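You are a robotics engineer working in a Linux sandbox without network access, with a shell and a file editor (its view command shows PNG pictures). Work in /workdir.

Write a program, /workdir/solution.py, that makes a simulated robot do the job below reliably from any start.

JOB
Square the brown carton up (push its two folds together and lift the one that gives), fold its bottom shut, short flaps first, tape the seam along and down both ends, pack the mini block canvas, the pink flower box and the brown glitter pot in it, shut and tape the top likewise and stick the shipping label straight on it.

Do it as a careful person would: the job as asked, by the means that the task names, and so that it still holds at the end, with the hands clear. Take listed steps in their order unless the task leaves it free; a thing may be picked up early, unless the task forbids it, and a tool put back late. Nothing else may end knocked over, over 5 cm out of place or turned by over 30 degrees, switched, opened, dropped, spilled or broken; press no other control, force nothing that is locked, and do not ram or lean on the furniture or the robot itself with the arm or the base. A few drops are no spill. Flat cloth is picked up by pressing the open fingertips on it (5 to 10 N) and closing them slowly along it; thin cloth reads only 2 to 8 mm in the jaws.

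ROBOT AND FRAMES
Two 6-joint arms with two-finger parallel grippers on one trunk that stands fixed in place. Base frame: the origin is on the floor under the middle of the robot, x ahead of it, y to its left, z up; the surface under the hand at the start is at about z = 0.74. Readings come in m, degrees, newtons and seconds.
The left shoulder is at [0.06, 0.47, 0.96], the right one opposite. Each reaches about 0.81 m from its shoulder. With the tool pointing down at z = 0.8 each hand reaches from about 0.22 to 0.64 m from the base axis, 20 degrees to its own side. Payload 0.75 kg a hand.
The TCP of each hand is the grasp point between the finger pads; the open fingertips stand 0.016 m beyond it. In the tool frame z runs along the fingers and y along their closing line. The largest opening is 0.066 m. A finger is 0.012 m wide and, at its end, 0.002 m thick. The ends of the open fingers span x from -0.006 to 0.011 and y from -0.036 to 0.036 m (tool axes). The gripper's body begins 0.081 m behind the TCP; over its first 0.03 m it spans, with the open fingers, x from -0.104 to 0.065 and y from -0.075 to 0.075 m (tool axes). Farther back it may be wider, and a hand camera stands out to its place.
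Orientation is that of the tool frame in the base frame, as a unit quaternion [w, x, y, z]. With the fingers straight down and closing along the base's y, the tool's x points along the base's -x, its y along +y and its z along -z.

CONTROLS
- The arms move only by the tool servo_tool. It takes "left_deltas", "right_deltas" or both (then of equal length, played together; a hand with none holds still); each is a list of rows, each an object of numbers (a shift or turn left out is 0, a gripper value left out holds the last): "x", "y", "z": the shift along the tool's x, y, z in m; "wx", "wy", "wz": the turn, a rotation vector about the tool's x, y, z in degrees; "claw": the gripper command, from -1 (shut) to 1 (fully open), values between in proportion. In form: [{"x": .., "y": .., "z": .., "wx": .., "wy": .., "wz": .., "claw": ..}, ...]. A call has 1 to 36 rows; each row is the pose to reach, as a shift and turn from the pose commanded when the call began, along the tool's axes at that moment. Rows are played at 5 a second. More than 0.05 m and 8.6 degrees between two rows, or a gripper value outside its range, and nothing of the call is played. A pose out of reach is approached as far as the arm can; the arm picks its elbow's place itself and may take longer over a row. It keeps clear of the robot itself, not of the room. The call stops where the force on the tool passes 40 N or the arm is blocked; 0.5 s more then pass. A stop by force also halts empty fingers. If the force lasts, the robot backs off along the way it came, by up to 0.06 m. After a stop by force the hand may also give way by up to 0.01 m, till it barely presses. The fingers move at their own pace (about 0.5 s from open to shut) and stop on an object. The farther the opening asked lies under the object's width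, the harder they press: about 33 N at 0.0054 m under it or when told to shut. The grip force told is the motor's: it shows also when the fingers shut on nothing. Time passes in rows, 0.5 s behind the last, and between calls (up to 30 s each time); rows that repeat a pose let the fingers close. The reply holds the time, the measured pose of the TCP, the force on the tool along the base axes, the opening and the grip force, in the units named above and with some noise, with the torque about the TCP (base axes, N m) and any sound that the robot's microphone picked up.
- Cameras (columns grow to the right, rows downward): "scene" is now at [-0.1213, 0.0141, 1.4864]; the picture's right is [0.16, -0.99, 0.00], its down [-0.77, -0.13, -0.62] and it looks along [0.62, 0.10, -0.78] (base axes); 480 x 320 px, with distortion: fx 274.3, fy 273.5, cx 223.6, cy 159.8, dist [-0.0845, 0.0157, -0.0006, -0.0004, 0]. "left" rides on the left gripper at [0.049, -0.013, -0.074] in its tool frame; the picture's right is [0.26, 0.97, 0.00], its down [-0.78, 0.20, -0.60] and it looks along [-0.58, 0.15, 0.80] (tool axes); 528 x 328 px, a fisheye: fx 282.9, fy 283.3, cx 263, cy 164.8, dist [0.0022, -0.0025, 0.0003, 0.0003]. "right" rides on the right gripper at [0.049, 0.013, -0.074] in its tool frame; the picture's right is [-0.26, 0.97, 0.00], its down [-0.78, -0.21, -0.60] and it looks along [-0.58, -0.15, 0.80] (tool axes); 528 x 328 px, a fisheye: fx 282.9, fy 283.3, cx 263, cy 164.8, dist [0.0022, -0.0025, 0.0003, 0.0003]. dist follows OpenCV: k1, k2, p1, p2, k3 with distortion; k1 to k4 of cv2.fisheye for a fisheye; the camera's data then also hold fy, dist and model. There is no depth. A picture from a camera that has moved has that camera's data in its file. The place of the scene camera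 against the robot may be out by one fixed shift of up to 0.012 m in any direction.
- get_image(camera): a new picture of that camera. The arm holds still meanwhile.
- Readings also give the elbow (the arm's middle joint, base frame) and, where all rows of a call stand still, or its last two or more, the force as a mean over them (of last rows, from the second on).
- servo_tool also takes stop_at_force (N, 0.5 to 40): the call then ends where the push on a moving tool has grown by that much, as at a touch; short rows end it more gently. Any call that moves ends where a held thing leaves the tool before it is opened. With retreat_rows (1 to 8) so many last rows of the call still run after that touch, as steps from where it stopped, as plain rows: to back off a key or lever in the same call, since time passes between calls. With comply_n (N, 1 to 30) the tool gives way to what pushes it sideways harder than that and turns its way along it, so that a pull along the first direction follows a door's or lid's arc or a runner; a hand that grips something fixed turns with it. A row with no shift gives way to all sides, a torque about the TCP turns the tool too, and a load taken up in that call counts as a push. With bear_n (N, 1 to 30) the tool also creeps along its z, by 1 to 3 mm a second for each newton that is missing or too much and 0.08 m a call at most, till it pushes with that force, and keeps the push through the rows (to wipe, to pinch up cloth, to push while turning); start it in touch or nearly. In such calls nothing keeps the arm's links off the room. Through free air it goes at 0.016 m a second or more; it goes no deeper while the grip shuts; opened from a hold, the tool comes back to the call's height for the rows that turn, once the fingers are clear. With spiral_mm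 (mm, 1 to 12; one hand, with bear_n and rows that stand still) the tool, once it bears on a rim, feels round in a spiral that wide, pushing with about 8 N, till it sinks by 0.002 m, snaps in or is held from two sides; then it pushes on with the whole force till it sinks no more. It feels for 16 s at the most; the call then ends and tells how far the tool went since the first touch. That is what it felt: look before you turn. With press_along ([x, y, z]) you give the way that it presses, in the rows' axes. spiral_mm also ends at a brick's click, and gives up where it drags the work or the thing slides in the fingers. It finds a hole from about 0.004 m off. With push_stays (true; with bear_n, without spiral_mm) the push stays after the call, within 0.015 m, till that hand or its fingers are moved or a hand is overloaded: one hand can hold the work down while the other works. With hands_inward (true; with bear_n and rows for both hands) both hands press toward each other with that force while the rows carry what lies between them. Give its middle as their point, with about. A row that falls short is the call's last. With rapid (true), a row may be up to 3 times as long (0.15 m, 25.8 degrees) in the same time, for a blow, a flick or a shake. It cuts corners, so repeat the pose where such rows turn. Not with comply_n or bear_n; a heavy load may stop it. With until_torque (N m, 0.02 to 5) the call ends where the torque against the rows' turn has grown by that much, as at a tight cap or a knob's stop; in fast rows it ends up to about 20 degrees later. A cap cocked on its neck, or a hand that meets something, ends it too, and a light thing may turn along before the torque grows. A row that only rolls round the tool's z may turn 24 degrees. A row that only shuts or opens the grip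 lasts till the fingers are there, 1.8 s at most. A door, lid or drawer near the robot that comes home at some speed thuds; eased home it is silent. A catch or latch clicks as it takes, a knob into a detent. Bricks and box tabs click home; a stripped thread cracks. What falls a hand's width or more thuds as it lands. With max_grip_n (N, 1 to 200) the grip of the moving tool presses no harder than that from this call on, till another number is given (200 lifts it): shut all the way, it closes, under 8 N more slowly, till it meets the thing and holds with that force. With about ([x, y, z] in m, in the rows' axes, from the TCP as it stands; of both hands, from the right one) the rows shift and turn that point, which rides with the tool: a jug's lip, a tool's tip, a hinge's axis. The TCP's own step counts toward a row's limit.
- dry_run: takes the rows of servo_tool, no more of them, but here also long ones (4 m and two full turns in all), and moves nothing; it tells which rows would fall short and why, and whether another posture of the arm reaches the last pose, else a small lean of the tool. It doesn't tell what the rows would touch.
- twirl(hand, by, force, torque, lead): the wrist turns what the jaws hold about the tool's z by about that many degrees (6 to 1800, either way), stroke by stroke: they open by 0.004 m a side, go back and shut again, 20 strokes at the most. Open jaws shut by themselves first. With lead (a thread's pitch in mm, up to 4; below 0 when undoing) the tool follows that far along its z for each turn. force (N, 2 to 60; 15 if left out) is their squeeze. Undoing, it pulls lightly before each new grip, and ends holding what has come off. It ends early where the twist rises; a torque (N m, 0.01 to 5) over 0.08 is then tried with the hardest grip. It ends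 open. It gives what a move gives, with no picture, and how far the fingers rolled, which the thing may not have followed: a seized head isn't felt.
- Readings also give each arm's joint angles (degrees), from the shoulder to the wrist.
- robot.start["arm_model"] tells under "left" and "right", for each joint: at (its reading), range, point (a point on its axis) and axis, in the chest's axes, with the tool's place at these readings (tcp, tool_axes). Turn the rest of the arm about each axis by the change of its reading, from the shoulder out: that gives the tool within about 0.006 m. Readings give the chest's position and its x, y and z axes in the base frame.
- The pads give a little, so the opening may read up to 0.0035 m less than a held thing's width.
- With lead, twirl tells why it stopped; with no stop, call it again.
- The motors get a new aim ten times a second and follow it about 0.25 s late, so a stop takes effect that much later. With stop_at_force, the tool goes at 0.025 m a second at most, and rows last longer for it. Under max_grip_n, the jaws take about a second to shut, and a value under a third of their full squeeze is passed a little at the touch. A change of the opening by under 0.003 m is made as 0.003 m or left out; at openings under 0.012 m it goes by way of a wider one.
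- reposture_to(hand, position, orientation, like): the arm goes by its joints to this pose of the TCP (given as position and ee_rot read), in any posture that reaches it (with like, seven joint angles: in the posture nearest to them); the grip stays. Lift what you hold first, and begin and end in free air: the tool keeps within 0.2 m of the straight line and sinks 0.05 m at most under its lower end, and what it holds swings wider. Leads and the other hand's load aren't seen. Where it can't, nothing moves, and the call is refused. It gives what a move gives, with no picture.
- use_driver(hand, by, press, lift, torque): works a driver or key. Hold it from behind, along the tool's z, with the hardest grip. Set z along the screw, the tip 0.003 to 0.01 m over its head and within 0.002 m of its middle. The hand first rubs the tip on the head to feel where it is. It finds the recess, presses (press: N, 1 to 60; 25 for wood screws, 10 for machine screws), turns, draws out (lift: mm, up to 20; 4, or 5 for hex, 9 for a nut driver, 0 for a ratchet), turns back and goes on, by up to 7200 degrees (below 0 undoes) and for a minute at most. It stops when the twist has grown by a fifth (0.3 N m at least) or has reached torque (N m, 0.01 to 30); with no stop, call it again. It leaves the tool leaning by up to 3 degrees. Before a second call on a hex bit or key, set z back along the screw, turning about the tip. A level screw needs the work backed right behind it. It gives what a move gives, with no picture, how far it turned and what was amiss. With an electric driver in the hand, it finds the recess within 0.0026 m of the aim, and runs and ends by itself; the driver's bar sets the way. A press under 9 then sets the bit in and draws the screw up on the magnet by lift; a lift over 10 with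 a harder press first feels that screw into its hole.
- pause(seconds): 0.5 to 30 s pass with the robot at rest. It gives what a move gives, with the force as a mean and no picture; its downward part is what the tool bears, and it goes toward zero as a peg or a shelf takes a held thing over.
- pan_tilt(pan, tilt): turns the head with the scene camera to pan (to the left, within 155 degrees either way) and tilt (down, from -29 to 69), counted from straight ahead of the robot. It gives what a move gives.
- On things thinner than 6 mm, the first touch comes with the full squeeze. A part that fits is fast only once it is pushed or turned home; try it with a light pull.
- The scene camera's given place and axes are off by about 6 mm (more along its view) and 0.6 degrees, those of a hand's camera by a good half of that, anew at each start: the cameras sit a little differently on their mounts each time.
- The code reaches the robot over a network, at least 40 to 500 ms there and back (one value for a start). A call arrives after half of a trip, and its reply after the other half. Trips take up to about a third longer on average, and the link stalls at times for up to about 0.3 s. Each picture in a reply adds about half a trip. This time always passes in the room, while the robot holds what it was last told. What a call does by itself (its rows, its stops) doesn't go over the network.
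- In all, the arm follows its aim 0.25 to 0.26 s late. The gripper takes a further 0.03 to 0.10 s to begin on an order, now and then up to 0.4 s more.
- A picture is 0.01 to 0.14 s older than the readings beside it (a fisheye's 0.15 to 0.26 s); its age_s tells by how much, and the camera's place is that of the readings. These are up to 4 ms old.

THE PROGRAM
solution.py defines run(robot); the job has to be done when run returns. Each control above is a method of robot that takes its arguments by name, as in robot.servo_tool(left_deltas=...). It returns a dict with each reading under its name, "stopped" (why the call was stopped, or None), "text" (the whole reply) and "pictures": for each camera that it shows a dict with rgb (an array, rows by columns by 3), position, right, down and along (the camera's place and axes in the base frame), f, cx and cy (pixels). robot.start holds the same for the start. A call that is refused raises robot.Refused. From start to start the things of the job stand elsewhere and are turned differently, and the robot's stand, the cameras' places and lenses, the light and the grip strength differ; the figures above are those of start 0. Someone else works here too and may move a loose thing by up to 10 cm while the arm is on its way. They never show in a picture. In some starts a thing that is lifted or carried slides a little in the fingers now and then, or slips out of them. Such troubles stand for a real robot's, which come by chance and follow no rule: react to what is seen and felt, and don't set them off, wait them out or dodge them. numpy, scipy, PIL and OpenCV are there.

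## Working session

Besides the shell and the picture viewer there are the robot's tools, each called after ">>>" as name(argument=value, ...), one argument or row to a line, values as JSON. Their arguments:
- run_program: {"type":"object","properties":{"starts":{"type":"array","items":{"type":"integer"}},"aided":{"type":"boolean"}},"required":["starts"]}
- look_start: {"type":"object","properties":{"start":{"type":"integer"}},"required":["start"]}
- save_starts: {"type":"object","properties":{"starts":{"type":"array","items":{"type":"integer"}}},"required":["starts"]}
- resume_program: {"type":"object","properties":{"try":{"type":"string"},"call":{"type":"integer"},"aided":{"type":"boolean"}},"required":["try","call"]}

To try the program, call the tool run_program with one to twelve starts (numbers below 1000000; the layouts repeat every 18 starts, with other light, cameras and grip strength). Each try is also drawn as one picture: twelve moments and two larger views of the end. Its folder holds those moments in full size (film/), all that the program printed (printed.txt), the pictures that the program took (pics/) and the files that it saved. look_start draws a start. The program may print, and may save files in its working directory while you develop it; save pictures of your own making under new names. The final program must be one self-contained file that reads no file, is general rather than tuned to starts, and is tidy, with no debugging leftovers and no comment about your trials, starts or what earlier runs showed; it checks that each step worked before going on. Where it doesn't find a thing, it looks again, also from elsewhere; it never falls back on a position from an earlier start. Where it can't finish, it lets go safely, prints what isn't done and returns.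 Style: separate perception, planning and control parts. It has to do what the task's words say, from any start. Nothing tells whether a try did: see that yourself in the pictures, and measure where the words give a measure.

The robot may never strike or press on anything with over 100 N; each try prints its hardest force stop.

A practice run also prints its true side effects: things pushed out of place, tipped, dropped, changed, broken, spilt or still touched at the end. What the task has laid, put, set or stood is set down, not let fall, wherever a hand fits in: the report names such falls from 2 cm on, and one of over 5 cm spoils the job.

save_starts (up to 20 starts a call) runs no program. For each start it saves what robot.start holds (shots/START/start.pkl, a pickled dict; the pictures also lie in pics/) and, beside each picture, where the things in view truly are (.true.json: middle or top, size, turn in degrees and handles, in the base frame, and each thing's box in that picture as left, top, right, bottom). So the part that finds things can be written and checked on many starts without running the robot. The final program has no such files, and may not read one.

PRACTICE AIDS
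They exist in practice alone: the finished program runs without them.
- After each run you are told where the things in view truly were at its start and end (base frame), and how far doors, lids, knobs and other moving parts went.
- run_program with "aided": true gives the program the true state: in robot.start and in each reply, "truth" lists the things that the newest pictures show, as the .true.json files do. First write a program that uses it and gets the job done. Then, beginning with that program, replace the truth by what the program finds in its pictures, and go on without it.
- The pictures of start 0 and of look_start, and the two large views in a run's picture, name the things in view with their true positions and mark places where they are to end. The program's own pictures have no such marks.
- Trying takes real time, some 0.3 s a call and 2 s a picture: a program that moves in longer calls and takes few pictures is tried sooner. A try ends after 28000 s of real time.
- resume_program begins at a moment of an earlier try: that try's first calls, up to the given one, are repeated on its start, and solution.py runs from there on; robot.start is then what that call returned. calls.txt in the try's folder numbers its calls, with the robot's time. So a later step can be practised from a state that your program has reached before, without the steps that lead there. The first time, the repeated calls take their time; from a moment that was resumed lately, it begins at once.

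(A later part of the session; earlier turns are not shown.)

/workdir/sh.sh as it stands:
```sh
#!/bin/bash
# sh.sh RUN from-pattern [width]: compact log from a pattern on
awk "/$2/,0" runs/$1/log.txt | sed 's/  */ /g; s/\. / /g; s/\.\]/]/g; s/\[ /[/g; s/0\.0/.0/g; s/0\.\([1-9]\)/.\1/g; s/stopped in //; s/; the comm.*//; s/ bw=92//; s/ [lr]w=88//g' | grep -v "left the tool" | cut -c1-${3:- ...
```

```bash
cd /workdir && sed -n 300,440p src/job.py
```

```text
        try:
            self.follow(plan[:1])
            lifts = [self.feel_table(hand, plan[1].ways[hand][0]) for hand in HANDS]
            self.open_up(flat, squaring(flat, spot, goal, lifts, self.gape)[2:])
            self.note(CARTON, Carton.opened(goal, 90, 88))
        finally:
            self.let_go()
            self.recognise(flat, *(Carton.opened(goal, 90, angle) for angle in range(15, 101, 8)))
        if self.carton.angle < 68:
            raise Trouble("the carton does not stay square")

    def open_up(self, flat, plan):
        self.gape = 0.0025
        try:
            self.follow(plan[:3], despite=STRAINING)
            if self.sure(Carton.opened(flat.fold, flat.yaw, 30), tilted(flat, 12)) < 0:
                raise Trouble("the right fold does not give")
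            self.follow(plan[3:], despite=STRAINING)
        except Trouble:
            self.back_off("left", Z * 0.005, heading(flat.yaw) * 0.04 + Z * 0.05)
            self.follow(unhooking(self.bot.aim("right"), flat.yaw))
            raise

    def feel_table(self, hand, pose):
        """How much higher than reckoned the table is for a hand that should just touch it in this pose."""
        self.follow([leg(**{hand: shifted(pose, Z * 0.01)}, step=0.012, hold=2)])
        force = self.bot.now[hand + "_ft_force"][2]
        for z in np.arange(0.006, -0.012, -0.002):
            self.follow([leg(**{hand: shifted(pose, Z * z)}, hold=1)])
            rise = self.bot.now[hand + "_ft_force"][2] - max(force, 3)
            if rise > 7:
                return max(self.bot.where(hand).p[2] - pose.p[2], z + rise / 4500)
        raise Trouble(f"the {hand} hand does not feel the table")

    def shift_carton(self, up, site, least=-0.5):
        """Lifts the carton by its ends and sets it down at a site, with that side up; not if that is worth less than least."""
        carton = self.find(CARTON)
        value, (goal, *how) = best_hug(self.planner, carton, up, site)
        if value < least:
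            return False
        plan = self.begin(CARTON, lambda carton: hugging(carton, goal, *how))
        try:
            self.follow(plan)
            self.note(CARTON, goal)
        finally:
            self.let_go()
            self.recognise(goal, carton._replace(angle=90))
        return True

    def turn_over(self):
        """Gives the carton a quarter turn; if the hands hardly reach for that, they first bring it to a better place."""
        up = NEXT_UP[self.carton.up]
        site = LYING if up == "front" else FOLDING
        if self.shift_carton(up, site, 0.2):
            return
        if up == "front":
            self.shift_carton("bottom", FOLDING)
        elif apart(self.carton.p, LYING_SPOT) > 0.04:
            self.drag_carton(Carton.resting(LYING_SPOT, 92, self.carton.up, self.carton.angle, self.carton.flaps))
        if not self.shift_carton(up, site):
            raise Trouble("the hands have no room or no reach to turn the carton over")

    def turn_up(self, up):
        for _ in range(5):
            if self.carton.up != up:
                self.turn_over()
        if self.carton.up != up:
            raise Trouble("the carton does not turn over")

    def straighten(self, site):
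        """Brings the carton to a site, unless it is near there and the hands reach all of the site's plans where it is."""
        carton = self.find(CARTON)
        if min(apart(carton.p, place) for place in site.places) > 0.04 or suitability(self.planner, carton, site) < 0.35:
            self.shift_carton(carton.up, site)

    def stayed(self, carton):
        """Whether the carton is still where it was, as it is if its flaps gave way to the hands."""
        return moved(carton, self.find(CARTON)) < 0.03

    def short_flaps(self):
        return dict(zip(HANDS, self.carton.flaps[self.carton.upper, "short"]))

    def note_short_flap(self, side, angle):
        return self.note(CARTON, self.carton.folded("short", *{**self.short_flaps(), side: angle}.values()))

    def fold_short_flaps(self):
        """Pushes each short flap in and creases it, unless that has been done."""
        self.straighten(FOLDING)
        for side in HANDS:
            if self.short_flaps()[side] < 50:
                self.follow(self.begin(CARTON, lambda carton: folding_short(carton, side)), despite=SPRINGING)
                if not self.stayed(self.note_short_flap(side, 45)):
                    self.note_short_flap(side, 0)
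                    raise Trouble(f"the {side} short flap does not give")
                self.note_short_flap(side, 55)
        self.park("left")
        for side in reversed(HANDS):
            if self.short_flaps()[side] < 90:
                self.follow(self.begin(CARTON, lambda carton: creasing(carton, SIDE[side]))[1:], despite=SPRINGING)
                self.note_short_flap(side, 96)
        self.park()
        carton, shot = self.find(CARTON), self.shot("scene")
        angles = [short_flap_angle(shot, carton, SIDE[side]) for side in HANDS]
        if min(angles) < 85 and self.failures < 2:
            self.note(CARTON, carton.folded("short", *angles))
            raise Trouble("a short flap does not stay folded")

    def fold_long_flaps(self):
        self.straighten(TAPING)
        self.follow(self.begin(CARTON, folding_long)[1:], despite=SPRINGING)
        carton = self.note(CARTON, self.carton.folded("long", 48, 48))
        self.park()
        if not self.stayed(carton) or self.sure(self.carton, self.carton.folded("long", 0, 48), self.carton.folded("long", 0, 0)) < 0:
            self.note(CARTON, self.carton.folded("long", 0, 0))
            raise Trouble("the long flaps are not folded in")

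    def hold_shut(self):
        self.follow(self.begin(CARTON, pressing_shut))
        if self.bot.where("left").p[2] - self.bot.aim("left").p[2] > 0.01:
            raise Trouble("the long flaps do not go down")
        self.note(CARTON, self.carton.folded("long", 90, 90))

    def carry_gun(self, slip):
        """Takes note of how the gun has slipped in the right hand, or with None that it has left it."""
        self.slip = slip
        if slip is None:
            self.bot.bear("right")
            self.planner.load["right"] = np.zeros((0, 3))
        else:
            held = Gun.held(*slip)
            self.bot.bear("right", Gun.WEIGHT, held.at(Gun.CENTRE), held.at(Gun.ROLLER))
            self.planner.load["right"] = np.vstack([block.points(0.03) for block in held.blocks()])
            self.planner.things.pop(GUN, None)

    def look_at_gun(self):
        """Looks how the gun lies in the hand."""
        self.carry_gun(gun_slip(self.shot("scene"), self.bot.where("right"), self.slip))

    def has_gun(self, shot):
        """Whether the gun lies in the hand so that it can be worked with."""
        return self.slip[1] < 8 and seated(shot, self.bot.where("right"))
```

```bash
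cd /workdir && grep -n "^def \|^[A-Z_]* =" src/ways.py | head -90 && sed -n '/^def squaring/,/^def [a-z_]*(/p' src/ways.py
```

```text
8:def dragging(thing, goal, lean, spots):
28:def at_fold(hand, fold, yaw, inward, z, lean, wider=0.0):
35:def squaring(flat, spot, goal, lifts=(0.0, 0.0), gape=0.0):
66:def unhooking(pose, yaw):
75:NEXT_UP = {"back": "bottom", "bottom": "front", "front": "top"}
77:GRIPS = {"bottom": (0.035, 0), "front": (0, 0.033), "top": (0.03, 0.04)}
80:def hugging(carton, goal, left_pitch=6, right_pitch=13):
109:def righting(carton):
113:def at_tails(carton, hand, far, high):
119:def over_opening(carton):
124:def on_flap(out, hinge, angle, radius, off):
130:def pushing_flap(out, hinge, angle, radius, lean, off=0.002, force=0.0):
137:def flap_force(angle):
141:def counter_force(angle):
146:def folding_short(carton, hand):
172:def pinching(carton, side, gap, z):
178:def creasing(carton, side):
189:def folding_long(carton):
213:def folding(carton):
217:def holding_shut(carton, z, force=0.0):
222:def holding_corner(carton, z, force=0.0):
227:def pressing_shut(carton):
232:def pressing_corner(carton):
236:def grasp_of(item, turn, lean, tilt=0.0):
243:def before(grasp, back=0.1):
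248:def picking(hand, item, *how):
254:def carrying(hand, item, goal, *how):
261:STOWING_LEAN = 12
263:BEDS = {"mini block canvas": (24, 0.012), "pink flower box": (-14, 0.012), "brown glitter pot": (-14, 0.044)}
266:def stowing(carton, item, aside=0.0):
285:def holding_gun(held, gun):
291:def taking_gun(gun):
297:def rolling(carton, held, s, z, tilt, along=0.0, up=0.0, n=0.0, twist=0.0):
308:ROLLED = END + 0.012  # where the roller is when it touches an end wall
309:MOST_PRY = 18
310:TAPE_WAY = {  # arguments for rolling
324:def descent(tilt):
330:def taping(carton, slip, tilt=26):
337:def sealing(carton):
342:def laying_down(gun, slide, droop, turn):
350:LABEL_BITES = 0.016, 0.011, 0.006, 0.001
353:def taking_label(label, skew, bite=LABEL_BITES[0]):
362:def label_on(carton):
367:def labelling(label, skew=0):
394:ITEMS = tuple(Item.SIZES)
398:FOLDING = Site(list(itertools.product((0.385, 0.4), (-0.185, -0.17), (98, 95, 101))), [folding])
399:TAPING = Site(list(itertools.product((0.382,), (-0.205, -0.192, -0.218), (113, 110, 116))), [folding_long, sealing])
400:LYING = Site(list(itertools.product((0.42, 0.405), (-0.185, -0.17, -0.155), (94, 90, 98))), [righting])
401:PACKING = Site(FOLDING.places, [lambda carton, name=name: stowing(carton, Item(ZERO, 0, name)) for name in ITEMS[:2]])
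402:LABELLING = Site(TAPING.places + FOLDING.places, [lambda carton: labelling(label_on(carton))])
403:OUT_OF_THE_WAY = [(apart((x, y), (0.36, 0.14)), vec(x, y, TABLE), yaw) for x in (0.34, 0.38, 0.42, 0.46)
405:RELAY_ROOM = [Block.spanning((0.28, -0.04, TABLE), (0.40, 0.07, 1.0))]
406:WORK_ROOM = [Block.spanning((0.25, -0.32, TABLE), (0.55, -0.015, 1.0)),
410:def nearness(blocks, others):
415:def moved(old, new):
420:def leeway(item, swept, hand):
425:def clearing(planner, flat, items):
454:def suitability(planner, carton, site):
458:def away_from(item):
466:def best_hug(planner, carton, up, site):
475:def grasp_options(item, turns=(0, 180)):
481:def moving(planner, hand, item, places):
500:def relays(planner, item):
def squaring(flat, spot, goal, lifts=(0.0, 0.0), gape=0.0):
    """The hands squeeze the folds of the flat carton, at spot along them, and raise the right one, which may gape.

    Meanwhile they bring the middle of the left fold to goal and turn the carton to face the robot.
    The right hand goes on far beyond square, so that the tube stays square. On the way back it rolls over,
    which levers its fingertip out of the card's edge.
    """
    first, last = flat.fold + heading(flat.yaw + 90) * spot, goal - X * spot

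    def hands(angle, force=0.0, off=0.0, rise=0.0, lean=30):
        t, span = ramp(angle, 30, 80), vec(LENGTH + WIDTH * cos(angle), WIDTH * sin(angle))
        fold, yaw = first + (last - first) * t, flat.yaw + (90 - flat.yaw) * t
        push = unit(span) * force * np.interp(angle, (8, 15, 30, 50), (1, 0.65, 0.35, 0.2))
        low = np.interp(angle, (12, 20, 30), (0.0035, 0.010, 0.019))
        high = max(0.0078 + gape, BOARD + span[1] - 0.005 * ramp(angle, 30, 80))
        left = at_fold("left", fold, yaw, 0.001 - off, low + rise + lifts[0], np.interp(angle, (50, 90), (30, 52)))
        right = at_fold("right", fold, yaw, span[0] - 0.001 + off, high + rise + lifts[1], lean, 2 * gape)
        along = heading(yaw) * push[0] * ramp(angle, 110, 80)
        return left._replace(push=-along), right._replace(push=along - Z * push[1])

    def raising(angles, step):
        return leg(*map(list, zip(*(hands(angle, SQUEEZE) for angle in angles))), step=step, hold=2)

    return [leg(*hands(0, 0, 0.013, 0.055)), leg(*hands(0, 0, 0.01, 0.001), step=0.012, hold=2), leg(*hands(0), step=0.003),
            raising((0, 0, 4, 8, 12), 0.006), raising((20, 25, 30), 0.012), raising(range(35, 96, 5), 0.012),
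            leg(left=[hands(95, 0, 0.04, 0.02)[0], at_fold("left", last, 90, -0.13, 0.2, 40)]),
            leg(right=[hands(angle, SQUEEZE)[1] for angle in range(100, 137, 4)], step=0.012, hold=3),
            leg(right=[hands(angle, lean=np.interp(angle, (92, 120), (-25, 30)))[1] for angle in range(132, 91, -4)], step=0.012),
            leg(right=[hands(92, 0, 0.006, 0.012, -25)[1], hands(92, 0, 0.015, 0.06, -25)[1]], step=0.01)]


def unhooking(pose, yaw):
```

```bash
cd /workdir && cat src/bot.py && cat dev/x_all.py
```

```text
# ======================================================================================
# Control
# ======================================================================================

# Stops that a move may go on after: words in their reason, and how often.
SPRINGING, STRAINING = ("left the tool", 12), ("passed its limit|blocked", 2)


class Bot:
    """Moves the hands through true poses in the base frame, making up for the give, sag and friction of the joints."""
    GIVE = vec(0.8, 0.29, 0.3, 1.0, 1.3, 5.4)  # degrees for each N m
    SAG = vec(0, 0.156, 0.12, 0.6, 0.45, 0)
    FRICTION = vec(0.17, 0.08, 0.33, 0.15, 0.17, 0.12)  # degrees
    LOADED_FRICTION = vec(0, 0.1, 0, 0, 0, 0)
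    LEAD = 5.8  # degrees that a command may lie beyond its joint, well short of where the arm counts as blocked

    def __init__(self, robot):
        self.robot = robot
        self.now = dict(robot.start)
        self.plain = {hand: Arm(hand) for hand in HANDS}  # the arms as the robot takes them to be
        self.arms = dict(self.plain)
        self.heard = ""
        self.command, self.goal, self.slide, self.push, self.burden = {}, {}, {}, {}, {}
        for hand in HANDS:
            self.bear(hand)
            self.resync(hand)

    def bear(self, hand, weight=0.0, centre=ZERO, contact=ZERO):
        """Tells what the hand holds: its weight, its centre and the point that pushes (tool axes)."""
        self.burden[hand] = weight, centre, contact

    def readings(self, hand):
        """The joint readings, made finer by the reading of the tool's pose."""
        near = vec(*self.now[hand + "_joint angles"])[[0, 1, 3, 4, 5, 6]]
        w, x, y, z = self.now[hand + "_ee_rot"]
        q = self.plain[hand].ik(vec(*self.now[hand + "_position"]), Rotation.from_quat([x, y, z, w]).as_matrix(), near)
        return q if np.abs(q - near).max() < 0.5 else near

    def where(self, hand):
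        return Pose(*self.arms[hand].fk(self.readings(hand) + self.arms[hand].offset))

    def posture(self, hand):
        """The true joint angles that the arm aims at."""
        return self.goal[hand] + self.arms[hand].offset

    def aim(self, hand):
        return Pose(*self.arms[hand].fk(self.posture(hand)), None, self.push[hand])

    def gap(self, hand):
        return self.now[hand + "_finger_gap"]

    def listen(self):
        """What was heard since the last time of asking."""
        heard, self.heard = self.heard, ""
        return heard

    def resync(self, hand):
        """Works out the commanded joint angles from the readings and the load on the motors."""
        arm, q = self.arms[hand], self.readings(hand)
        _, _, points, axes = arm.chain(q)
        load = np.r_[np.cross(axes, points[3] - points)[:3] @ self.now[hand + "_ft_force"],
                     axes[3:] @ self.now[hand + "_ft_torque"]]
        self.command[hand] = q - self.GIVE * load - self.SAG * arm.weight(q)
        self.goal[hand], self.slide[hand], self.push[hand] = q, np.zeros(6), ZERO

    def commands(self, hand, rows):
        """For each row: the joint command, its goal, the way that the joints slide and the push."""
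        arm, last, slide, out = self.arms[hand], self.goal[hand], self.slide[hand], []
        held, centre, contact = self.burden[hand]
        for q, _, push in rows:
            q = q - arm.offset
            p, R, points, axes = arm.chain(q)
            effort = np.cross(axes, p + R @ contact - points) @ push
            effort *= self.LEAD / max(self.LEAD, np.abs(self.GIVE * effort).max())
            effort += np.cross(axes, p + R @ centre - points) @ Z * held
            weight = arm.weight(q)
            slide, last = np.clip(slide + (q - last) / 0.2, -1, 1), q
            friction = slide * (self.FRICTION + self.LOADED_FRICTION * abs(weight))
            out.append((q - self.SAG * weight + self.GIVE * effort + friction, q, slide, push))
        return out

    def call(self, name, **arguments):
        try:
            reply = getattr(self.robot, name)(**arguments)
        except self.robot.Refused as refusal:
            raise Trouble(f"the robot refused {name}: {refusal}") from refusal
        self.heard += "".join(line for line in reply["text"].splitlines() if line.startswith("heard"))
        self.now.update(reply)

    def picture(self, camera):
        self.call("get_image", camera=camera)
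        return View(self.now["pictures"][camera], self.readings(camera) if camera in HANDS else None)

    @staticmethod
    def delta(origin, pose, gap):
        values = np.r_[origin[1].T @ (pose[0] - origin[0]), np.degrees(rotvec(origin[1].T @ pose[1]))]
        row = dict(zip(("x", "y", "z", "wx", "wy", "wz"), map(float, values)))
        return row if gap is None else dict(row, claw=float(np.clip(2 * gap / OPEN - 1, -1, 1)))

    def play(self, rows, despite=("", 0), **options):
        """rows: for each hand a list of (true joint angles, gap, push). Returns why it stopped, or None."""
        commands = {hand: self.commands(hand, r) for hand, r in rows.items()}
        poses = {hand: [self.plain[hand].fk(c[0]) for c in commands[hand]] for hand in rows}
        total, i, escapes = max(map(len, rows.values())), 0, 0
        while i < total:
            origin = {hand: self.plain[hand].fk(self.command[hand]) for hand in rows}
            deltas, served, j = {hand: [] for hand in rows}, [], i
            while j < total and len(served) < 30:
                if j > i and any(angle_between(origin[hand][1], poses[hand][j][1]) > 115 for hand in rows):
                    break
                legs = {hand: (poses[hand][j - 1] if j > i else origin[hand], poses[hand][j]) for hand in rows}
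                n = max(pieces(a, b, 0.049, 8.4) for a, b in legs.values())
                for hand, (a, b) in legs.items():
                    deltas[hand] += [self.delta(origin[hand], between(a, b, (k + 1) / n), rows[hand][j][1]) for k in range(n)]
                served += [j] * n
                j += 1
            self.call("servo_tool", **{hand + "_deltas": d for hand, d in deltas.items()}, **options)
            why = self.now["stopped"] or ("a row fell short" if "out of reach" in self.now["text"] else None)
            if why:
                self.restart(rows)
                escape = re.search(rf"row (\d+).*({despite[0]})", why)
                if not escape or escapes == despite[1]:
                    return why
                i, escapes = min(served[int(escape[1]) - 1] + 1, total - 1), escapes + 1
                continue
            for hand in rows:
                self.command[hand], self.goal[hand], self.slide[hand], self.push[hand] = commands[hand][j - 1]
            i = j
        return None

    def restart(self, moving):
        """A stop makes both arms go slack; one that was only pressing on something presses again."""
        pressing = {hand: [(self.posture(hand), None, self.push[hand])] * 3 for hand in HANDS
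                    if hand not in moving and self.push[hand].any()}
        for hand in HANDS if self.now["stopped"] else moving:
            self.resync(hand)
        if pressing:
            self.play(pressing)

    def move(self, step=0.027, turn=6.0, hold=0, despite=("", 0), **ways):
        """ways: for each hand a pose or a list of poses, joined by straight lines; the hands keep in step."""
        ways = {hand: [self.aim(hand)] + (way if isinstance(way, list) else [way]) for hand, way in ways.items()}
        rows = {hand: [] for hand in ways}
        last = {hand: self.posture(hand) for hand in ways}
        for k in range(1, max(map(len, ways.values()))):
            n = max(max(pieces(w[k - 1], w[k], step, turn), math.ceil(np.linalg.norm(w[k].push - w[k - 1].push) / 3))
                    for w in ways.values())
            t, dt = 0.0, 1 / n
            while t < 1 - 1e-6:
                u = min(t + dt, 1.0)
                q = {hand: self.arms[hand].ik(*between(w[k - 1], w[k], u), last[hand]) for hand, w in ways.items()}
                if max(np.abs(q[hand] - last[hand]).max() for hand in ways) > 10 and dt > 0.1 / n:
                    dt /= 2
                    continue
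                for hand, w in ways.items():
                    if self.arms[hand].margin(q[hand]) < min(-2, self.arms[hand].margin(last[hand]) - 0.1):
                        raise Trouble(f"the {hand} hand does not reach {np.round(w[k].p, 2)}")
                    rows[hand].append((q[hand], w[k].gap, w[k - 1].push * (1 - u) + w[k].push * u))
                last, t, dt = q, u, min(2 * dt, 1 / n)
        return self.play({hand: r + r[-1:] * hold for hand, r in rows.items()}, despite)

    def shift(self, hand, *offsets, **pace):
        return self.move(**{hand: [shifted(self.aim(hand), by) for by in offsets]}, **pace)

    def grip(self, hand, gap, rows=3, force=200):
        return self.play({hand: [(self.posture(hand), gap, self.push[hand])] * rows}, STRAINING, max_grip_n=force)

    def travel(self, hand, stops, gap, pace=1.0, hold=2):
        """Goes by the joints through the given postures."""
        stops = [self.posture(hand)] + list(stops)
        rows = []
        for start, end in zip(stops, stops[1:]):
            line = joint_line(start, end)
            poses = [self.arms[hand].fk(q) for q in line]
            cost = [max(0.01, np.linalg.norm(b[0] - a[0]) / 0.04, np.abs(dq).max() / 8, angle_between(a[1], b[1]) / 7.5)
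                    for a, b, dq in zip(poses, poses[1:], np.diff(line, axis=0))]
            spent = np.r_[0, np.cumsum(cost)] / pace
            for mark in np.linspace(0, spent[-1], math.ceil(spent[-1]) + 1)[1:]:
                rows.append((vec(*(np.interp(mark, spent, angles) for angles in line.T)), gap, ZERO))
        why = self.play({hand: rows + rows[-1:] * hold})
        miss = self.readings(hand) - self.goal[hand]
        if not why and np.abs(miss).max() < 3:  # in free air a miss shows that the command is not quite the one reckoned
            self.command[hand] = self.command[hand] + 0.3 * miss
        return why

    def swing_to(self, hand, q):
        """Has the robot itself take the arm to a posture, for where rows cannot lead it."""
        read = q - self.arms[hand].offset
        p, R = self.plain[hand].fk(read)
        x, y, z, w = Rotation.from_matrix(R).as_quat()
        self.call("reposture_to", hand=hand, position=p.tolist(), orientation=[w, x, y, z],
                  like=np.insert(read, 2, 0).tolist())
        self.resync(hand)
TRIES=3
def run(robot):
    j=start(robot); j.do(*ALL)
```

```bash
cd /workdir; sed -n 22,34p src/ways.py; sed -n 66,73p src/ways.py; for s in 24 33 45; do echo "=== $s"; ./sh.sh 115_start$s "" 170 | head -40; done
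```

```text
            hands((goal, top - 0.004, 5), step=0.01, hold=1), hands((goal, top + 0.01), (goal, top + 0.1), step=0.02)]


FOLD_GAPS, SQUEEZE = {"left": 0.005, "right": 0.014}, 19.0


def at_fold(hand, fold, yaw, inward, z, lean, wider=0.0):
    """The hand's front fingertip that far from the left fold and at that height; its rear one is lower."""
    side, gap = SIDE[hand], FOLD_GAPS[hand] + wider
    R = rot(Z, yaw - 90) @ rot(X, -side * lean) @ tool(0)
    return tip_at(at_height(fold - heading(yaw) * inward, TABLE + z), R, (0.002, -side * (gap / 2 + 0.002), 0.014), gap)


def unhooking(pose, yaw):
    """From where squaring has ended early, the right hand lowers the fold, levers its fingertip out and lifts off."""
    tip, R = pose.p + pose.R @ SHUT_TIP, at_fold("right", ZERO, yaw, 0, 0, -25).R
    if tip[2] < TABLE + 0.11:
        tip = at_height(tip, TABLE + 0.035)
    return [leg(right=[tip_at(tip + Z * z - heading(yaw) * off, R, SHUT_TIP) for off, z in ((0, 0), (0.006, 0.012), (0.015, 0.06))],
                step=0.01)]

=== 24
== look_round t=0 n=0
 see n=5 eaflet [.686 -.087] 2 s.65
 see n=6 carton [.392 -.083] 90 s.74 err[17 -0 0] 0
 see n=48 carton [.392 -.083] 90 s.73
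 see n=49 eaflet [.668 -.08 ] 3 s.66
 see n=49 pe gun [.476 -.395] 5 s.75 err[4 6 0] 1
 see n=49 label [.579 .225] 3 s.76 err[-2 6 0] 0
 see n=49 canvas [.348 .187] 37 s.85 err[-2 2 0] -0
 see n=49 er box [.318 .305] -67 s.58 err[-4 2 0] 3
 see n=49 er pot [.57 .08] 0 s.79 err[-2 5 0] 0
== square t=90 n=49
 see n=50 carton [.378 -.08 ] 91 s.78
 see n=51 canvas [.348 .187] 37 s.85 err[-2 2 0] 0
 see n=52 er box [.318 .305] -68 s.58 err[-4 2 0] 2
 see n=53 er pot [.57 .08] 0 s.78 err[-2 5 0] 0
 choose .9 [0, array([.4 , -.06, .74])] 0s
 see n=54 carton [.354 -.081] 90 s.78
 see n=57 carton [.353 -.081] 90 s.74
 lift left 4.4
 lift right 1.9
 sure .49 bw=167 lw=13 rw=13
 recognised n=82 flat [.388 -.064] 91 a0
TROUBLE n=82 t=156 the carton does not stay square
 see n=83 carton [.388 -.064] 91 s.90
 recovered n=83
 choose 1.0 [0, {'right': .0}] 0s
 see n=84 carton [.388 -.064] 91 s.89
 see n=86 carton [.388 -.064] 91 s.76
 see n=91 carton [.389 -.061] 90 s.90
 see n=92 carton [.389 -.061] 90 s.91
 see n=93 canvas [.348 .187] 36 s.84 err[-1 2 0] 0
 see n=94 er box [.318 .305] -69 s.58 err[-4 2 0] 1
 see n=95 er pot [.57 .08] 0 s.79 err[-2 5 0] 0
 choose .65 [0, array([.4 , -.06, .74])] 2s
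 see n=96 carton [.389 -.061] 90 s.91
 see n=99 carton [.389 -.061] 90 s.89
 lift left 1.9
 lift right 1.2
 sure -.61 bw=169 lw=11 rw=11
 recognised n=123 flat [.393 -.044] 89 a0
=== 33
== look_round t=0 n=0
 see n=5 eaflet [.658 -.186] 3 s.62
 see n=6 carton [.463 -.187] 105 s.92 err[15 6 0] -1
 see n=48 carton [.463 -.187] 106 s.92 err[15 6 0] -0
 see n=49 eaflet [.647 -.184] 4 s.62
 see n=49 pe gun [.462 -.51 ] 10 s.66 err[7 6 0] 0
 see n=49 label [.533 .191] 11 s.85 err[0 7 0] -0
 see n=49 canvas [.353 .068] -5 s.69 err[2 4 0] 2
 see n=49 er box [.328 .19 ] -60 s.62 err[1 5 0] 1
 see n=49 er pot [.45 .077] 0 s.81 err[1 6 0] 0
== square t=95 n=49
 see n=50 carton [.453 -.188] 106 s.92 err[6 5 0] 0
 see n=51 canvas [.353 .068] -6 s.69 err[2 4 0] 1
 see n=52 er box [.328 .19 ] -58 s.62 err[1 5 0] 3
 see n=53 er pot [.45 .077] 0 s.81 err[1 6 0] 0
 see n=54 canvas [.353 .068] -5 s.69 err[2 4 0] 2
 see n=56 canvas* [.351 .068] -6 s.87 err[0 4 0] 1
 see n=63 canvas [.29 .014] -13 s.74 err[2 4 0] 2
 see n=66 canvas* [.289 .013] -14 s.79 err[1 3 0] 1
 choose .58 [12, {'left': .155, 'right': -.07500000000000001}] 0s
 see n=77 carton [.453 -.187] 106 s.92 err[6 6 0] 0
 see n=80 carton [.454 -.187] 106 s.67 err[7 6 0] 0
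 see n=86 carton [.431 -.191] 94 s.92 err[6 5 0] 1
 see n=87 carton [.431 -.191] 94 s.92 err[6 5 0] 1
 see n=88 canvas [.418 .2 ] -243 s.77 err[-0 6 0] -4
 see n=89 er box [.328 .191] -59 s.61 err[1 6 0] 2
 see n=90 er pot [.449 .077] 0 s.81 err[0 6 0] 0
 choose 1.0 [0, {'right': .0}] 0s
 see n=91 carton [.431 -.191] 94 s.92 err[6 5 0] 1
 see n=93 carton [.431 -.191] 94 s.84 err[6 5 0] 1
 see n=98 carton [.406 -.192] 89 s.92 err[7 5 0] 0
 see n=99 carton [.406 -.192] 89 s.92 err[7 5 0] 0
 see n=100 canvas [.418 .2 ] -243 s.76 err[-0 6 0] -4
 see n=101 er box [.328 .191] -60 s.61 err[1 6 0] 1
 see n=102 er pot [.449 .077] 0 s.81 err[0 6 0] 0
 choose 1.0 [.02, array([.4 , -.06, .74])] 0s
 see n=103 carton [.406 -.192] 89 s.92 err[7 5 0] 0
 see n=106 carton [.406 -.192] 89 s.86 err[7 5 0] 0
 lift left 1.3
 recognised n=129 flat [.406 -.191] 89 a0 err[6 5 0] 0
=== 45
== look_round t=0 n=0
 see n=5 eaflet [.677 -.18 ] 0 s.62
 see n=6 carton [.445 -.178] 90 s.94 err[10 -8 0] -0
 see n=48 carton [.445 -.178] 90 s.94 err[10 -8 0] -0
 see n=49 eaflet [.667 -.171] 0 s.62
 see n=49 pe gun [.464 -.513] 10 s.68 err[0 -2 0] -0
 see n=49 label [.546 .175] 0 s.79 err[1 0 0] 0
 see n=49 canvas [.351 .1 ] 4 s.80 err[1 0 0] 1
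 see n=49 er box [.409 .211] -68 s.65 err[1 1 0] 1
 see n=49 er pot [.515 .063] 0 s.79 err[-2 -2 0] 0
== square t=88 n=49
 see n=50 carton [.438 -.171] 90 s.92 err[3 -1 0] -0
 see n=51 canvas [.351 .1 ] 3 s.79 err[1 0 0] 0
 see n=52 er box [.409 .211] -69 s.65 err[1 1 0] 0
 see n=53 er pot [.515 .063] 0 s.80 err[-2 -2 0] 0
 choose 1.0 [0, {'right': .0}] 0s
 see n=54 carton [.438 -.171] 90 s.92 err[3 -1 0] -0
 see n=56 carton [.438 -.171] 90 s.82 err[3 -1 0] 0
 see n=61 carton [.386 -.17 ] 86 s.84 err[3 -0 0] 0
 see n=62 carton [.386 -.17 ] 86 s.84 err[3 -0 0] 0
 see n=63 canvas [.351 .1 ] 4 s.80 err[1 0 0] 1
 see n=64 er box [.409 .211] -69 s.66 err[1 1 0] 0
 see n=65 er pot [.516 .064] 0 s.79 err[-1 -1 0] 0
 choose 1.0 [-.035, array([.4 , -.06, .74])] 1s
 see n=66 carton [.386 -.17 ] 86 s.84 err[3 -0 0] 0
 see n=69 carton [.386 -.171] 86 s.81 err[3 -1 0] 0
 lift left 2.0
 lift right 1.2
 sure -.71 bw=177
 recognised n=92 flat [.393 -.131] 84 a0 err[12 1 0] -2
TROUBLE n=92 t=157 the right fold does not give
 see n=93 carton [.393 -.13 ] 84 s.79 err[12 1 0] -2
 recovered n=93
 choose 1.0 [0, {'right': .0}] 0s
 see n=94 carton [.393 -.13 ] 84 s.79 err[12 1 0] -2
 see n=96 carton [.391 -.131] 84 s.69 err[10 1 0] -2
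 see n=101 carton [.392 -.128] 85 s.87 err[3 -1 0] 0
 see n=102 carton [.392 -.128] 85 s.88 err[3 -1 0] 0
 see n=103 canvas [.351 .1 ] 4 s.78 err[1 -0 0] 1
 see n=104 er box [.409 .211] -69 s.65 err[1 1 0] 0
```

```bash
cd /workdir && cat dev/dbg.py
```

```text
import pickle, builtins, time, traceback, base64, zlib
np.set_printoptions(precision=3, suppress=True, linewidth=220)
_LOG = open("log.txt", "w")
def log(*a):
    builtins.print(*a, file=_LOG, flush=True)
class Rec:
    """wraps the robot, records all replies"""
    def __init__(self, robot):
        self.r = robot; self.start = robot.start; self.Refused = robot.Refused
        self.f = open("rec.pkl", "wb"); self.n = 0; self.T = {t['name']: t for t in robot.start.get('truth') or []}; self.last={}
        pickle.dump(("start", {}, robot.start), self.f)
    def __getattr__(self, name):
        fn = getattr(self.r, name)
        def call(**k):
            out = fn(**k); self.n += 1
            if name=='get_image': self.last={t['name']: t for t in out.get('truth') or []}
            self.T.update({t['name']: t for t in out.get('truth') or []})
            o = dict(out)
            if name != 'get_image': o.pop('pictures', None)
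            pickle.dump((name, {a: v for a, v in k.items() if 'deltas' not in a}, o), self.f); self.f.flush()
            if out.get('stopped') or 'out of reach' in out['text']: log('   !! call', self.n, 'STOP', (out.get('stopped') or 'short')[:110])
            return out
        return call
    def note(self, *a):
        pickle.dump(("note", {}, a), self.f); self.f.flush()
def st(b, tag="", hands=HANDS):
    s = f"   [{tag}] t={b.now['time']:.0f} n={b.robot.n}"
    for h in hands:
        p, R = b.where(h)[:2]; a = b.aim(h)
        s += f" | {h[0]} {p} e{np.round((p-a[0])*1000)} r{angle_between(R,a[1]):.1f} F{np.round(b.now[h+'_ft_force'])} g{b.gap(h)}"
    log(s, b.heard)
LOCAL={'':(0,-.08175,0),' back wall':(0,.08175,0),' left wall':(.11175,0,0),' right wall':(-.11175,0,0)}
PIV={}
for e,u in (('bottom',-1),('top',1)):
    PIV.update({f' front {e} flap':(0,-.08175,u*.0555),f' back {e} flap':(0,.08175,u*.0555),f' left {e} flap':(.11175,0,u*.052),f' right {e} flap':(-.11175,0,u*.052)})
def truebox(T):
    A,B=[],[]; s=''
    for n,t in sorted(T.items()):
        k=n.replace('brown carton','')
        if k in LOCAL: A.append(LOCAL[k]); B.append(t['centre'])
        if k in PIV and 'pivot' in t: A.append(PIV[k]); B.append(t['pivot'])
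        if 'now' in t and abs(t['now'])>6: s+=f" {''.join(w[0] if w!='bottom' else 'B' for w in k.split())}={t['now']:.0f}"
    if len(A)<3: return None,None,s
    A,B=np.array(A),np.array(B)
    M=Rotation.align_vectors(B-B.mean(0),A-A.mean(0))[0].as_matrix()
    return B.mean(0)-M@A.mean(0),M,s
def against(T,name,a):
    t=T.get({GUN:'red tape gun',LEAFLET:'carton leaflet'}.get(name,name)); s=''
    if isinstance(a,Carton):
        c,M,s=truebox(T)
        if c is None: return s
        yaw=bearing(M[:,0]); s=f' tilt{angle_between(rot(Z,wrap(a.yaw-yaw))@M,a.axes):.0f}'+s
    elif not t: return ''
    elif isinstance(a,Flat): c,yaw=np.array(t['centre'])+.08*heading(t['yaw']),t['yaw']+180; c[2]=TABLE
    else:
        c,yaw=np.array(t['centre']),t['yaw']+(0 if name==GUN else 90)
        if name in ITEMS: c[2]=t['foot_top_z'][0]
        if name==LEAFLET: c=at_height(c-heading(yaw)*.0965,TABLE)
    return f" err{np.round((a.p-c)*1000)} {0 if getattr(a,'round',0) else wrap(a.yaw-yaw,180):.0f}"+s
_locate=locate
def locate(shot,thing,*a,**k):
    out=_locate(shot,thing,*a,**k); locate.last=(thing,out,shot.view.fisheye); return out
_best_hug=best_hug
def best_hug(pl,c,up,site):
    t0=time.time(); v,a=_best_hug(pl,c,up,site); log('   hug',up,f'suit{suitability(pl,a[0],site):.1f}',round(v,2),a[0].p[:2],round(a[0].yaw),a[1:],f'{time.time()-t0:.0f}s'); return v,a
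_taped=taped
def taped(*a):
    v=_taped(*a); log('   tape',np.round(v*100).astype(int)); return v
_area=area_inside
def area_inside(sh,c,col):
    log('   inside',{k:round(_area(sh,c,k)*1e4) for k in('teal','pink','orange')}); return _area(sh,c,col)
_off=off_seam
def off_seam(*a):
    off_seam.last=_off(*a); return off_seam.last
class Dev(Job):
    loud=False; probe=False
    def spot(self,name,shot,*a,**k):
        out=super().spot(name,shot,*a,**k); old,(t,sc),fe=locate.last; self.bot.robot.note('spot',name,type(old).__name__,tuple(old),tuple(t),sc)
        log(f"   see n={self.bot.robot.n} {name[-6:]}{'*' if fe else ''} {t.p[:2]} {t.yaw:.0f} s{sc:.2f}"+against(self.bot.robot.last,name,t)+('' if out else ' MISS'))
        return out
    def true_held(self):
        P=self.bot.where('right'); g=self.bot.robot.last.get('red tape gun')
        if not g: return None
        c=P.R.T@(g['centre']-P.p); d=P.R.T@(np.array(g['centre'])-g['handles'][0])
        return Gun(c,tool(0,math.degrees(math.atan2(d[2],-d[0]))).T)
    def look_at_gun(self,*a):
        ok=super().look_at_gun(); a=self.true_held()
        if a: self.bot.robot.note('held',tuple(a),tuple(self.bot.where('right'))[:2])
        log('   gun slip',np.round(self.slip*(1000,1,1)),round(self.drift*1000),a and f"true lean {math.degrees(math.atan2(a.R[2,0],-a.R[0,0]))-35:.0f} {np.round((a.R.T@a.p+Gun.GRIP)*1000)}"); return ok
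    def sure(self,*a):
        v=super().sure(*a); log(f'   sure {v:.2f}',truebox(self.bot.robot.last)[2]); return v
    def recognise(self,*c):
        super().recognise(*c); t=self.carton; log(f"   recognised n={self.bot.robot.n} {getattr(t,'up','flat')} {t.p[:2]} {t.yaw:.0f} a{getattr(t,'angle',0):.0f}"+against(self.bot.robot.last,CARTON,t))
    def recover(self):
        import sys; e=sys.exc_info()[1]; isinstance(e,Trouble) or log(traceback.format_exc()); log(f'TROUBLE n={self.bot.robot.n} t={self.bot.now["time"]:.0f}',e); print('trouble:',str(e)[:60]); super().recover(); log(f'   recovered n={self.bot.robot.n}')
    def roll(self,places,*a):
        h=super().roll(places,*a); P=self.bot.where('right'); c=self.carton; r=P.p+P.R@Gun.held(*self.slip,self.pry).at(Gun.ROLLER)-c.at(0,0,LID); e=places[-1]
        log('   roll',np.round(e,3),'->',np.round(vec(r@c.along,r@np.cross(c.along,Z),r[2])*1000),np.round(self.bot.now['right_ft_force']),f"g{self.bot.gap('right')*1e4-218:.0f}p{self.pry:.0f}"*int(e[0]>.12),h.replace('heard: ',' '))
        if self.bot.robot.T:
            if e[1:4]==(-.018,77,6) or (len(e)>3 and e[3]==-5 and (len(places)>1 or e[1]==-.052)) or 'snap' in h: tp(self)
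        self.e=e
        return h
    def steer(self):
        d=self.drift; super().steer(); self.bot.robot.note('seam',self.e,tuple(self.carton),self.slip,self.drift,self.pry)
        log(f"   roll steer -> [n{off_seam.last*1e3:.0f} d{self.drift*1e3:.0f}] []")
        if self.bot.robot.T: tp(self)
    def feel_table(self,h,p):
        v=super().feel_table(h,p); log('   lift',h,round(v*1000,1)); return v
    def follow(self,plan,**k):
        for i,l in enumerate(plan):
            super().follow([l],**k)
            if self.loud: st(self.bot,f'leg{i}',list(l.ways))
    def choose(self,options,make,ignore=()):
        options=list(options)
        t0=time.time(); v,a=self.planner.best(options,make,ignore); log('   choose',round(v,2),[x.p[:2].tolist()+[round(x.yaw)] if hasattr(x,'yaw') else x for x in a],f'{time.time()-t0:.0f}s')
        return super().choose([(0,*a)],make,ignore)
    def make_room(self):
        if BLOB and getattr(self,'roomy',0): return
        super().make_room(); self.roomy=1; self.save('open')
    def peek(self,tag='',cam='scene'):
        self.bot.picture(cam); c,M,s=truebox(self.bot.robot.last); log('   peek',tag,c,s)
    def save(self,tag):
        d={k:v for k,v in vars(self).items() if k not in('bot','planner') and not callable(v)}
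        def enc(v): return {k:enc(x) for k,x in v.items()} if isinstance(v,dict) else [enc(x) for x in v] if isinstance(v,list) else ('@',type(v).__name__,tuple(v)) if hasattr(v,'_fields') else v
        pickle.dump(dict(n=self.bot.robot.n+BASE,vars=enc(d),obst=list(self.planner.things),arms={h:np.r_[a.offset,a.shoulder-Arm(h).shoulder,a.mount] for h,a in self.bot.arms.items()}),open(f'state_{tag}.pkl','wb'))
    def restore(self,blob):
        S=pickle.loads(zlib.decompress(base64.b64decode(blob)))
        def dec(v): return {k:dec(x) for k,x in v.items()} if isinstance(v,dict) else [dec(x) for x in v] if isinstance(v,list) else globals()[v[1]](*v[2]) if isinstance(v,tuple) and v and isinstance(v[0],str) and v[0]=='@' else v
        vars(self).update(dec(S['vars'])); self.bot.arms.update({h:Arm(h,e) for h,e in S['arms'].items()})
        for n,t in self.things.items():
            if n in S['obst']: self.note(n,t)
    def do(self,*names):
        for n in names:
            n,*arg=n.split(':'); tag=n+''.join('_'+a.split()[-1] for a in arg); tag+='2'*(tag in self.save.__func__.__dict__); self.save.__func__.__dict__[tag]=1
            self.save(tag); log(f"== {tag} t={self.bot.now['time']:.0f} n={self.bot.robot.n}")
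            try: self.attempt(getattr(self,n),*arg)
            except Trouble as e: log('GAVE UP',e); print('GAVE UP',n); return
            except Exception: log(traceback.format_exc()); print('CRASH',n); return
        self.save('end'); log(f"== end t={self.bot.now['time']:.0f} n={self.bot.robot.n}")
BASE=0; BLOB=None
def start(robot):
    j=Dev(Rec(robot))
    if BLOB: j.restore(BLOB)
    return j
ALL=['look_round','square','turn_up:bottom','fold_short_flaps','fold_long_flaps','tape','turn_up:top']+['pack:'+n for n in ITEMS]+['fold_short_flaps','fold_long_flaps','tape','take_label','stick_label']
def tp(j,tag=''):
    j.bot.picture('scene'); T=j.bot.robot.T; c,M,s=truebox(j.bot.robot.last); g=T['red tape gun']; P=j.bot.where('right')
    G=Gun.held(*j.slip,j.pry).placed(P.p,P.R); d=np.array(g['centre'])-g['handles'][0]; d0=G.R@vec(.087,.0184,0)
    R=rot(unit(np.cross(d0,d)),math.degrees(math.acos(min(1,unit(d0)@unit(d)))))@G.R
    r=np.array(g['centre'])+R@Gun.ROLLER-c; a=M[:,0]
    j.bot.robot.note('tp',c,M,r)
    log('   TP',tag,'box',np.round(c*1000),f'yaw{bearing(a):.1f} up{np.round(M[:2,2]*57)} roller',np.round(vec(r@a,r@np.cross(a,Z),r[2]-LID)*1000),f'tilt{math.degrees(math.asin(-R[2,0])):.0f} |d|{np.linalg.norm(d)*1000:.0f}',' '.join(w for w in s.split() if 'tf' in w),j.bot.listen())
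def sq(j,tag=''):
    j.bot.picture('scene'); T=j.bot.robot.last; w=T.get('brown carton back wall'); r=T.get('brown carton'); o=''
    for h in HANDS:
        o+=f" | {h[0]} e{np.round((j.bot.where(h).p-j.bot.aim(h).p)*1000)}"
    log('  SQ',tag,'a',w and round(180-w['now']),r and np.round(np.array(r['centre'])*1000),r and r['yaw'],o)
def slow(j,plan,every=2,tag=''):
    for k,l in enumerate(plan):
        n=max(map(len,l.ways.values()))
        for i in range(0,n,every):
            Job.follow(j,[Leg({h:P[i:i+every] for h,P in l.ways.items()},dict(l.pace,hold=0))],despite=SPRINGING); j.bot.picture('scene'); c,M,s=truebox(j.bot.robot.last)
            log(f'  {tag}{k}.{i}',None if c is None else f'{np.round(c*1000)} y{bearing(M[:,0]):.0f} up{np.round(M[:2,2]*57)}',s,*[f"|{h[0]} e{np.round((j.bot.where(h).p-j.bot.aim(h).p)*1000)}" for h in l.ways])
```

```bash
cd /workdir && cat calls.py; echo; python3 calls.py 115_start24 58 82; echo; python3 calls.py 115_start33 107 129
```

```text
import pickle,sys,numpy as np
f=open(f'runs/{sys.argv[1]}/rec.pkl','rb'); n=0; a,b=int(sys.argv[2]),int(sys.argv[3]); hs=sys.argv[4:] or ['left','right']
while True:
    try: name,k,o=pickle.load(f)
    except EOFError: break
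    if name in('start','note'): continue
    n+=1
    if a<=n<=b and name!='get_image': print(n,o['time'],*[f"{h[0]} {np.round(np.array(o[h+'_position'])*1000).astype(int).tolist()} F{np.round(o[h+'_ft_force']).astype(int).tolist()} q{np.round(np.delete(o[h+'_joint angles'],2)).astype(int).tolist()} g{o[h+'_finger_gap']*1000:.0f}".replace(', ',' ') for h in hs],(o['stopped'] or '')[:22],*[l for l in o['text'].splitlines() if l.startswith('heard')])

58 108.1 l [354 129 805] F[-7 6 0] q[40 25 114 49 28 -2] g6 r [354 -298 814] F[5 0 -2] q[13 16 131 53 40 -29] g14 
59 110.1 l [354 126 764] F[-6 6 5] q[40 32 114 58 25 -11] g6 r [354 -298 814] F[6 2 -3] q[13 16 131 53 40 -29] g14 
60 111.2 l [355 126 762] F[-4 6 8] q[40 32 113 58 25 -12] g6 r [354 -298 814] F[6 0 -3] q[13 16 131 53 40 -29] g14 
61 112.3 l [356 125 761] F[-5 5 8] q[40 32 113 59 24 -12] g6 r [354 -298 814] F[6 2 -3] q[13 16 131 53 40 -29] g14 
62 113.4 l [356 124 760] F[-4 5 10] q[40 32 113 60 24 -13] g6 r [354 -298 814] F[5 1 -2] q[13 16 131 53 40 -29] g14 
63 114.6 l [357 124 759] F[-2 3 9] q[40 33 113 60 24 -14] g5 r [354 -298 814] F[6 0 -3] q[13 16 131 53 40 -29] g14 
64 115.7 l [357 123 758] F[-3 4 12] q[40 33 113 61 24 -14] g5 r [354 -298 814] F[6 0 -2] q[13 16 131 53 40 -29] g14 
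65 116.8 l [358 123 757] F[-4 6 13] q[40 33 113 61 24 -15] g5 r [354 -298 814] F[6 1 -3] q[13 16 131 53 40 -29] g14 
66 118.8 l [358 123 757] F[-5 5 13] q[40 33 113 61 24 -15] g5 r [354 -296 769] F[-5 -1 5] q[13 24 131 63 35 -41] g14 
67 119.9 l [358 123 757] F[-4 6 13] q[40 33 113 61 24 -15] g5 r [356 -295 766] F[-5 -2 5] q[13 25 130 63 35 -41] g14 
68 121.0 l [358 123 757] F[-4 3 12] q[40 33 113 61 24 -15] g5 r [356 -295 765] F[-4 -2 5] q[13 25 130 64 35 -42] g14 
69 122.1 l [358 123 757] F[-4 5 11] q[40 33 113 61 24 -15] g5 r [356 -295 762] F[-5 -3 6] q[13 26 130 64 35 -42] g14 
70 123.2 l [358 123 757] F[-4 4 11] q[40 33 113 61 24 -15] g5 r [357 -295 762] F[-8 -5 13] q[13 26 130 64 35 -42] g14 
71 125.0 l [353 116 759] F[-1 2 -4] q[42 33 112 58 24 -10] g6 r [357 -295 762] F[-14 -15 19] q[13 26 130 64 35 -41] g14 
72 128.9 l [352 113 760] F[-2 16 -6] q[42 33 111 58 25 -10] g8 r [356 -281 793] F[2 -15 -8] q[15 20 130 59 38 -34] g12 
73 131.3 l [355 118 769] F[9 1 -13] q[41 32 112 54 26 -7] g8 r [358 -272 835] F[0 -11 -6] q[17 13 128 50 41 -20] g13 
75 138.0 l [394 -54 768] F[2 -3 3] q[48 53 79 82 31 -21] g6 r [398 -280 908] F[-7 -2 1] q[14 9 115 38 56 -7] g14 
76 140.6 l [400 78 946] F[0 -1 -6] q[38 19 96 42 46 13] g6 r [398 -280 908] F[-7 -2 2] q[14 9 115 38 56 -7] g14 
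77 144.1 l [400 79 946] F[2 -2 -7] q[38 19 96 42 46 13] g6 r [401 -184 857] F[-7 -4 2] q[28 21 109 42 45 0] g14 
78 148.4 l [400 79 946] F[1 -2 -7] q[38 19 96 42 46 13] g6 r [399 -282 917] F[-6 -6 -1] q[38 22 92 -18 85 44] g14 
79 150.6 l [400 79 946] F[1 -1 -7] q[38 19 96 42 46 13] g6 r [400 -298 977] F[2 1 -6] q[36 16 88 -18 93 39] g14 
80 153.1 l [301 293 1003] F[8 -6 0] q[40 -23 127 -7 55 17] g6 r [400 -298 978] F[1 1 -6] q[36 16 87 -18 94 39] g14 
81 155.7 l [301 293 1003] F[7 -7 1] q[40 -23 127 -7 55 17] g6 r [315 -498 1016] F[6 0 4] q[-10 -31 129 5 64 -10] g14 

107 215.7 l [386 11 811] F[-8 8 2] q[48 39 86 34 36 25] g4 r [400 -402 825] F[-8 3 2] q[-8 18 125 48 50 -43] g14 
108 217.7 l [387 10 766] F[-7 8 5] q[48 45 85 38 32 20] g4 r [400 -402 825] F[-8 1 3] q[-8 18 124 48 50 -43] g14 
109 218.8 l [387 9 762] F[-6 7 5] q[48 45 85 38 32 19] g4 r [400 -402 825] F[-7 2 1] q[-8 18 124 48 50 -43] g14 
110 220.0 l [388 9 761] F[-6 8 5] q[48 46 85 39 32 19] g4 r [400 -402 825] F[-7 2 2] q[-8 18 124 48 50 -43] g14 
111 221.1 l [387 9 759] F[-4 6 6] q[48 46 85 39 31 19] g4 r [400 -402 825] F[-7 1 2] q[-8 18 124 48 50 -43] g14 
112 222.2 l [387 9 757] F[-8 9 7] q[48 46 85 39 31 18] g4 r [400 -402 825] F[-7 2 2] q[-8 18 124 48 50 -43] g14 
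113 223.4 l [387 9 757] F[-10 14 11] q[48 46 85 39 31 18] g4 r [400 -402 825] F[-8 2 2] q[-8 18 124 48 50 -43] g14 
114 224.6 l [388 9 757] F[-10 13 14] q[48 46 85 40 31 18] g4 r [400 -402 825] F[-8 2 2] q[-8 18 124 48 50 -43] g14 
115 226.6 l [388 9 757] F[-10 12 13] q[48 46 85 40 31 18] g4 r [402 -401 780] F[-2 0 5] q[-8 26 125 53 45 -50] g14 
116 227.7 l [388 9 757] F[-10 12 13] q[48 46 85 40 31 18] g4 r [401 -402 775] F[-6 -1 4] q[-8 26 125 54 44 -51] g14 
117 228.8 l [388 9 757] F[-11 13 13] q[48 46 85 40 31 18] g4 r [401 -402 773] F[-7 0 5] q[-8 27 124 54 44 -51] g14 
118 230.0 l [388 9 757] F[-11 13 13] q[48 46 85 40 31 18] g4 r [402 -402 771] F[-5 0 5] q[-8 27 124 54 44 -52] g14 
119 231.2 l [388 9 757] F[-10 13 13] q[48 46 85 40 31 18] g4 r [402 -402 769] F[-6 1 5] q[-8 28 124 54 44 -52] g14 
120 232.4 l [388 9 757] F[-10 14 14] q[48 46 85 40 31 18] g4 r [404 -402 768] F[-4 -1 5] q[-8 28 124 55 44 -53] g14 
121 233.6 l [388 9 757] F[-10 12 13] q[48 46 85 40 31 18] g4 r [404 -402 766] F[-3 1 4] q[-8 28 124 55 43 -53] g14 
122 234.7 l [388 9 757] F[-10 14 13] q[48 46 85 40 31 18] g4 r [403 -402 764] F[-4 -1 4] q[-8 28 124 55 43 -53] g14 
123 235.9 l [388 9 757] F[-9 13 13] q[48 46 85 40 31 18] g4 r [403 -402 761] F[-6 0 7] q[-8 29 124 56 43 -54] g14 
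124 237.1 l [388 9 757] F[-10 13 12] q[48 46 85 40 31 18] g4 r [403 -402 761] F[-6 -1 10] q[-8 29 124 56 43 -54] g14 
125 239.2 l [389 26 838] F[0 -1 -8] q[47 35 88 33 38 25] g4 r [403 -402 761] F[-8 -2 11] q[-8 29 124 56 43 -54] g13 
126 241.4 l [389 26 838] F[1 -2 -6] q[47 35 88 33 38 25] g4 r [399 -415 847] F[0 2 -6] q[-10 15 124 45 54 -41] g14 
127 244.5 l [304 294 1006] F[6 -5 0] q[39 -24 127 -6 55 18] g4 r [399 -415 848] F[1 0 -6] q[-10 15 124 45 54 -41] g14 
128 246.8 l [304 294 1006] F[6 -6 0] q[39 -24 127 -6 55 18] g4 r [322 -488 1028] F[7 -2 2] q[-10 -31 127 9 65 -15] g14 
```

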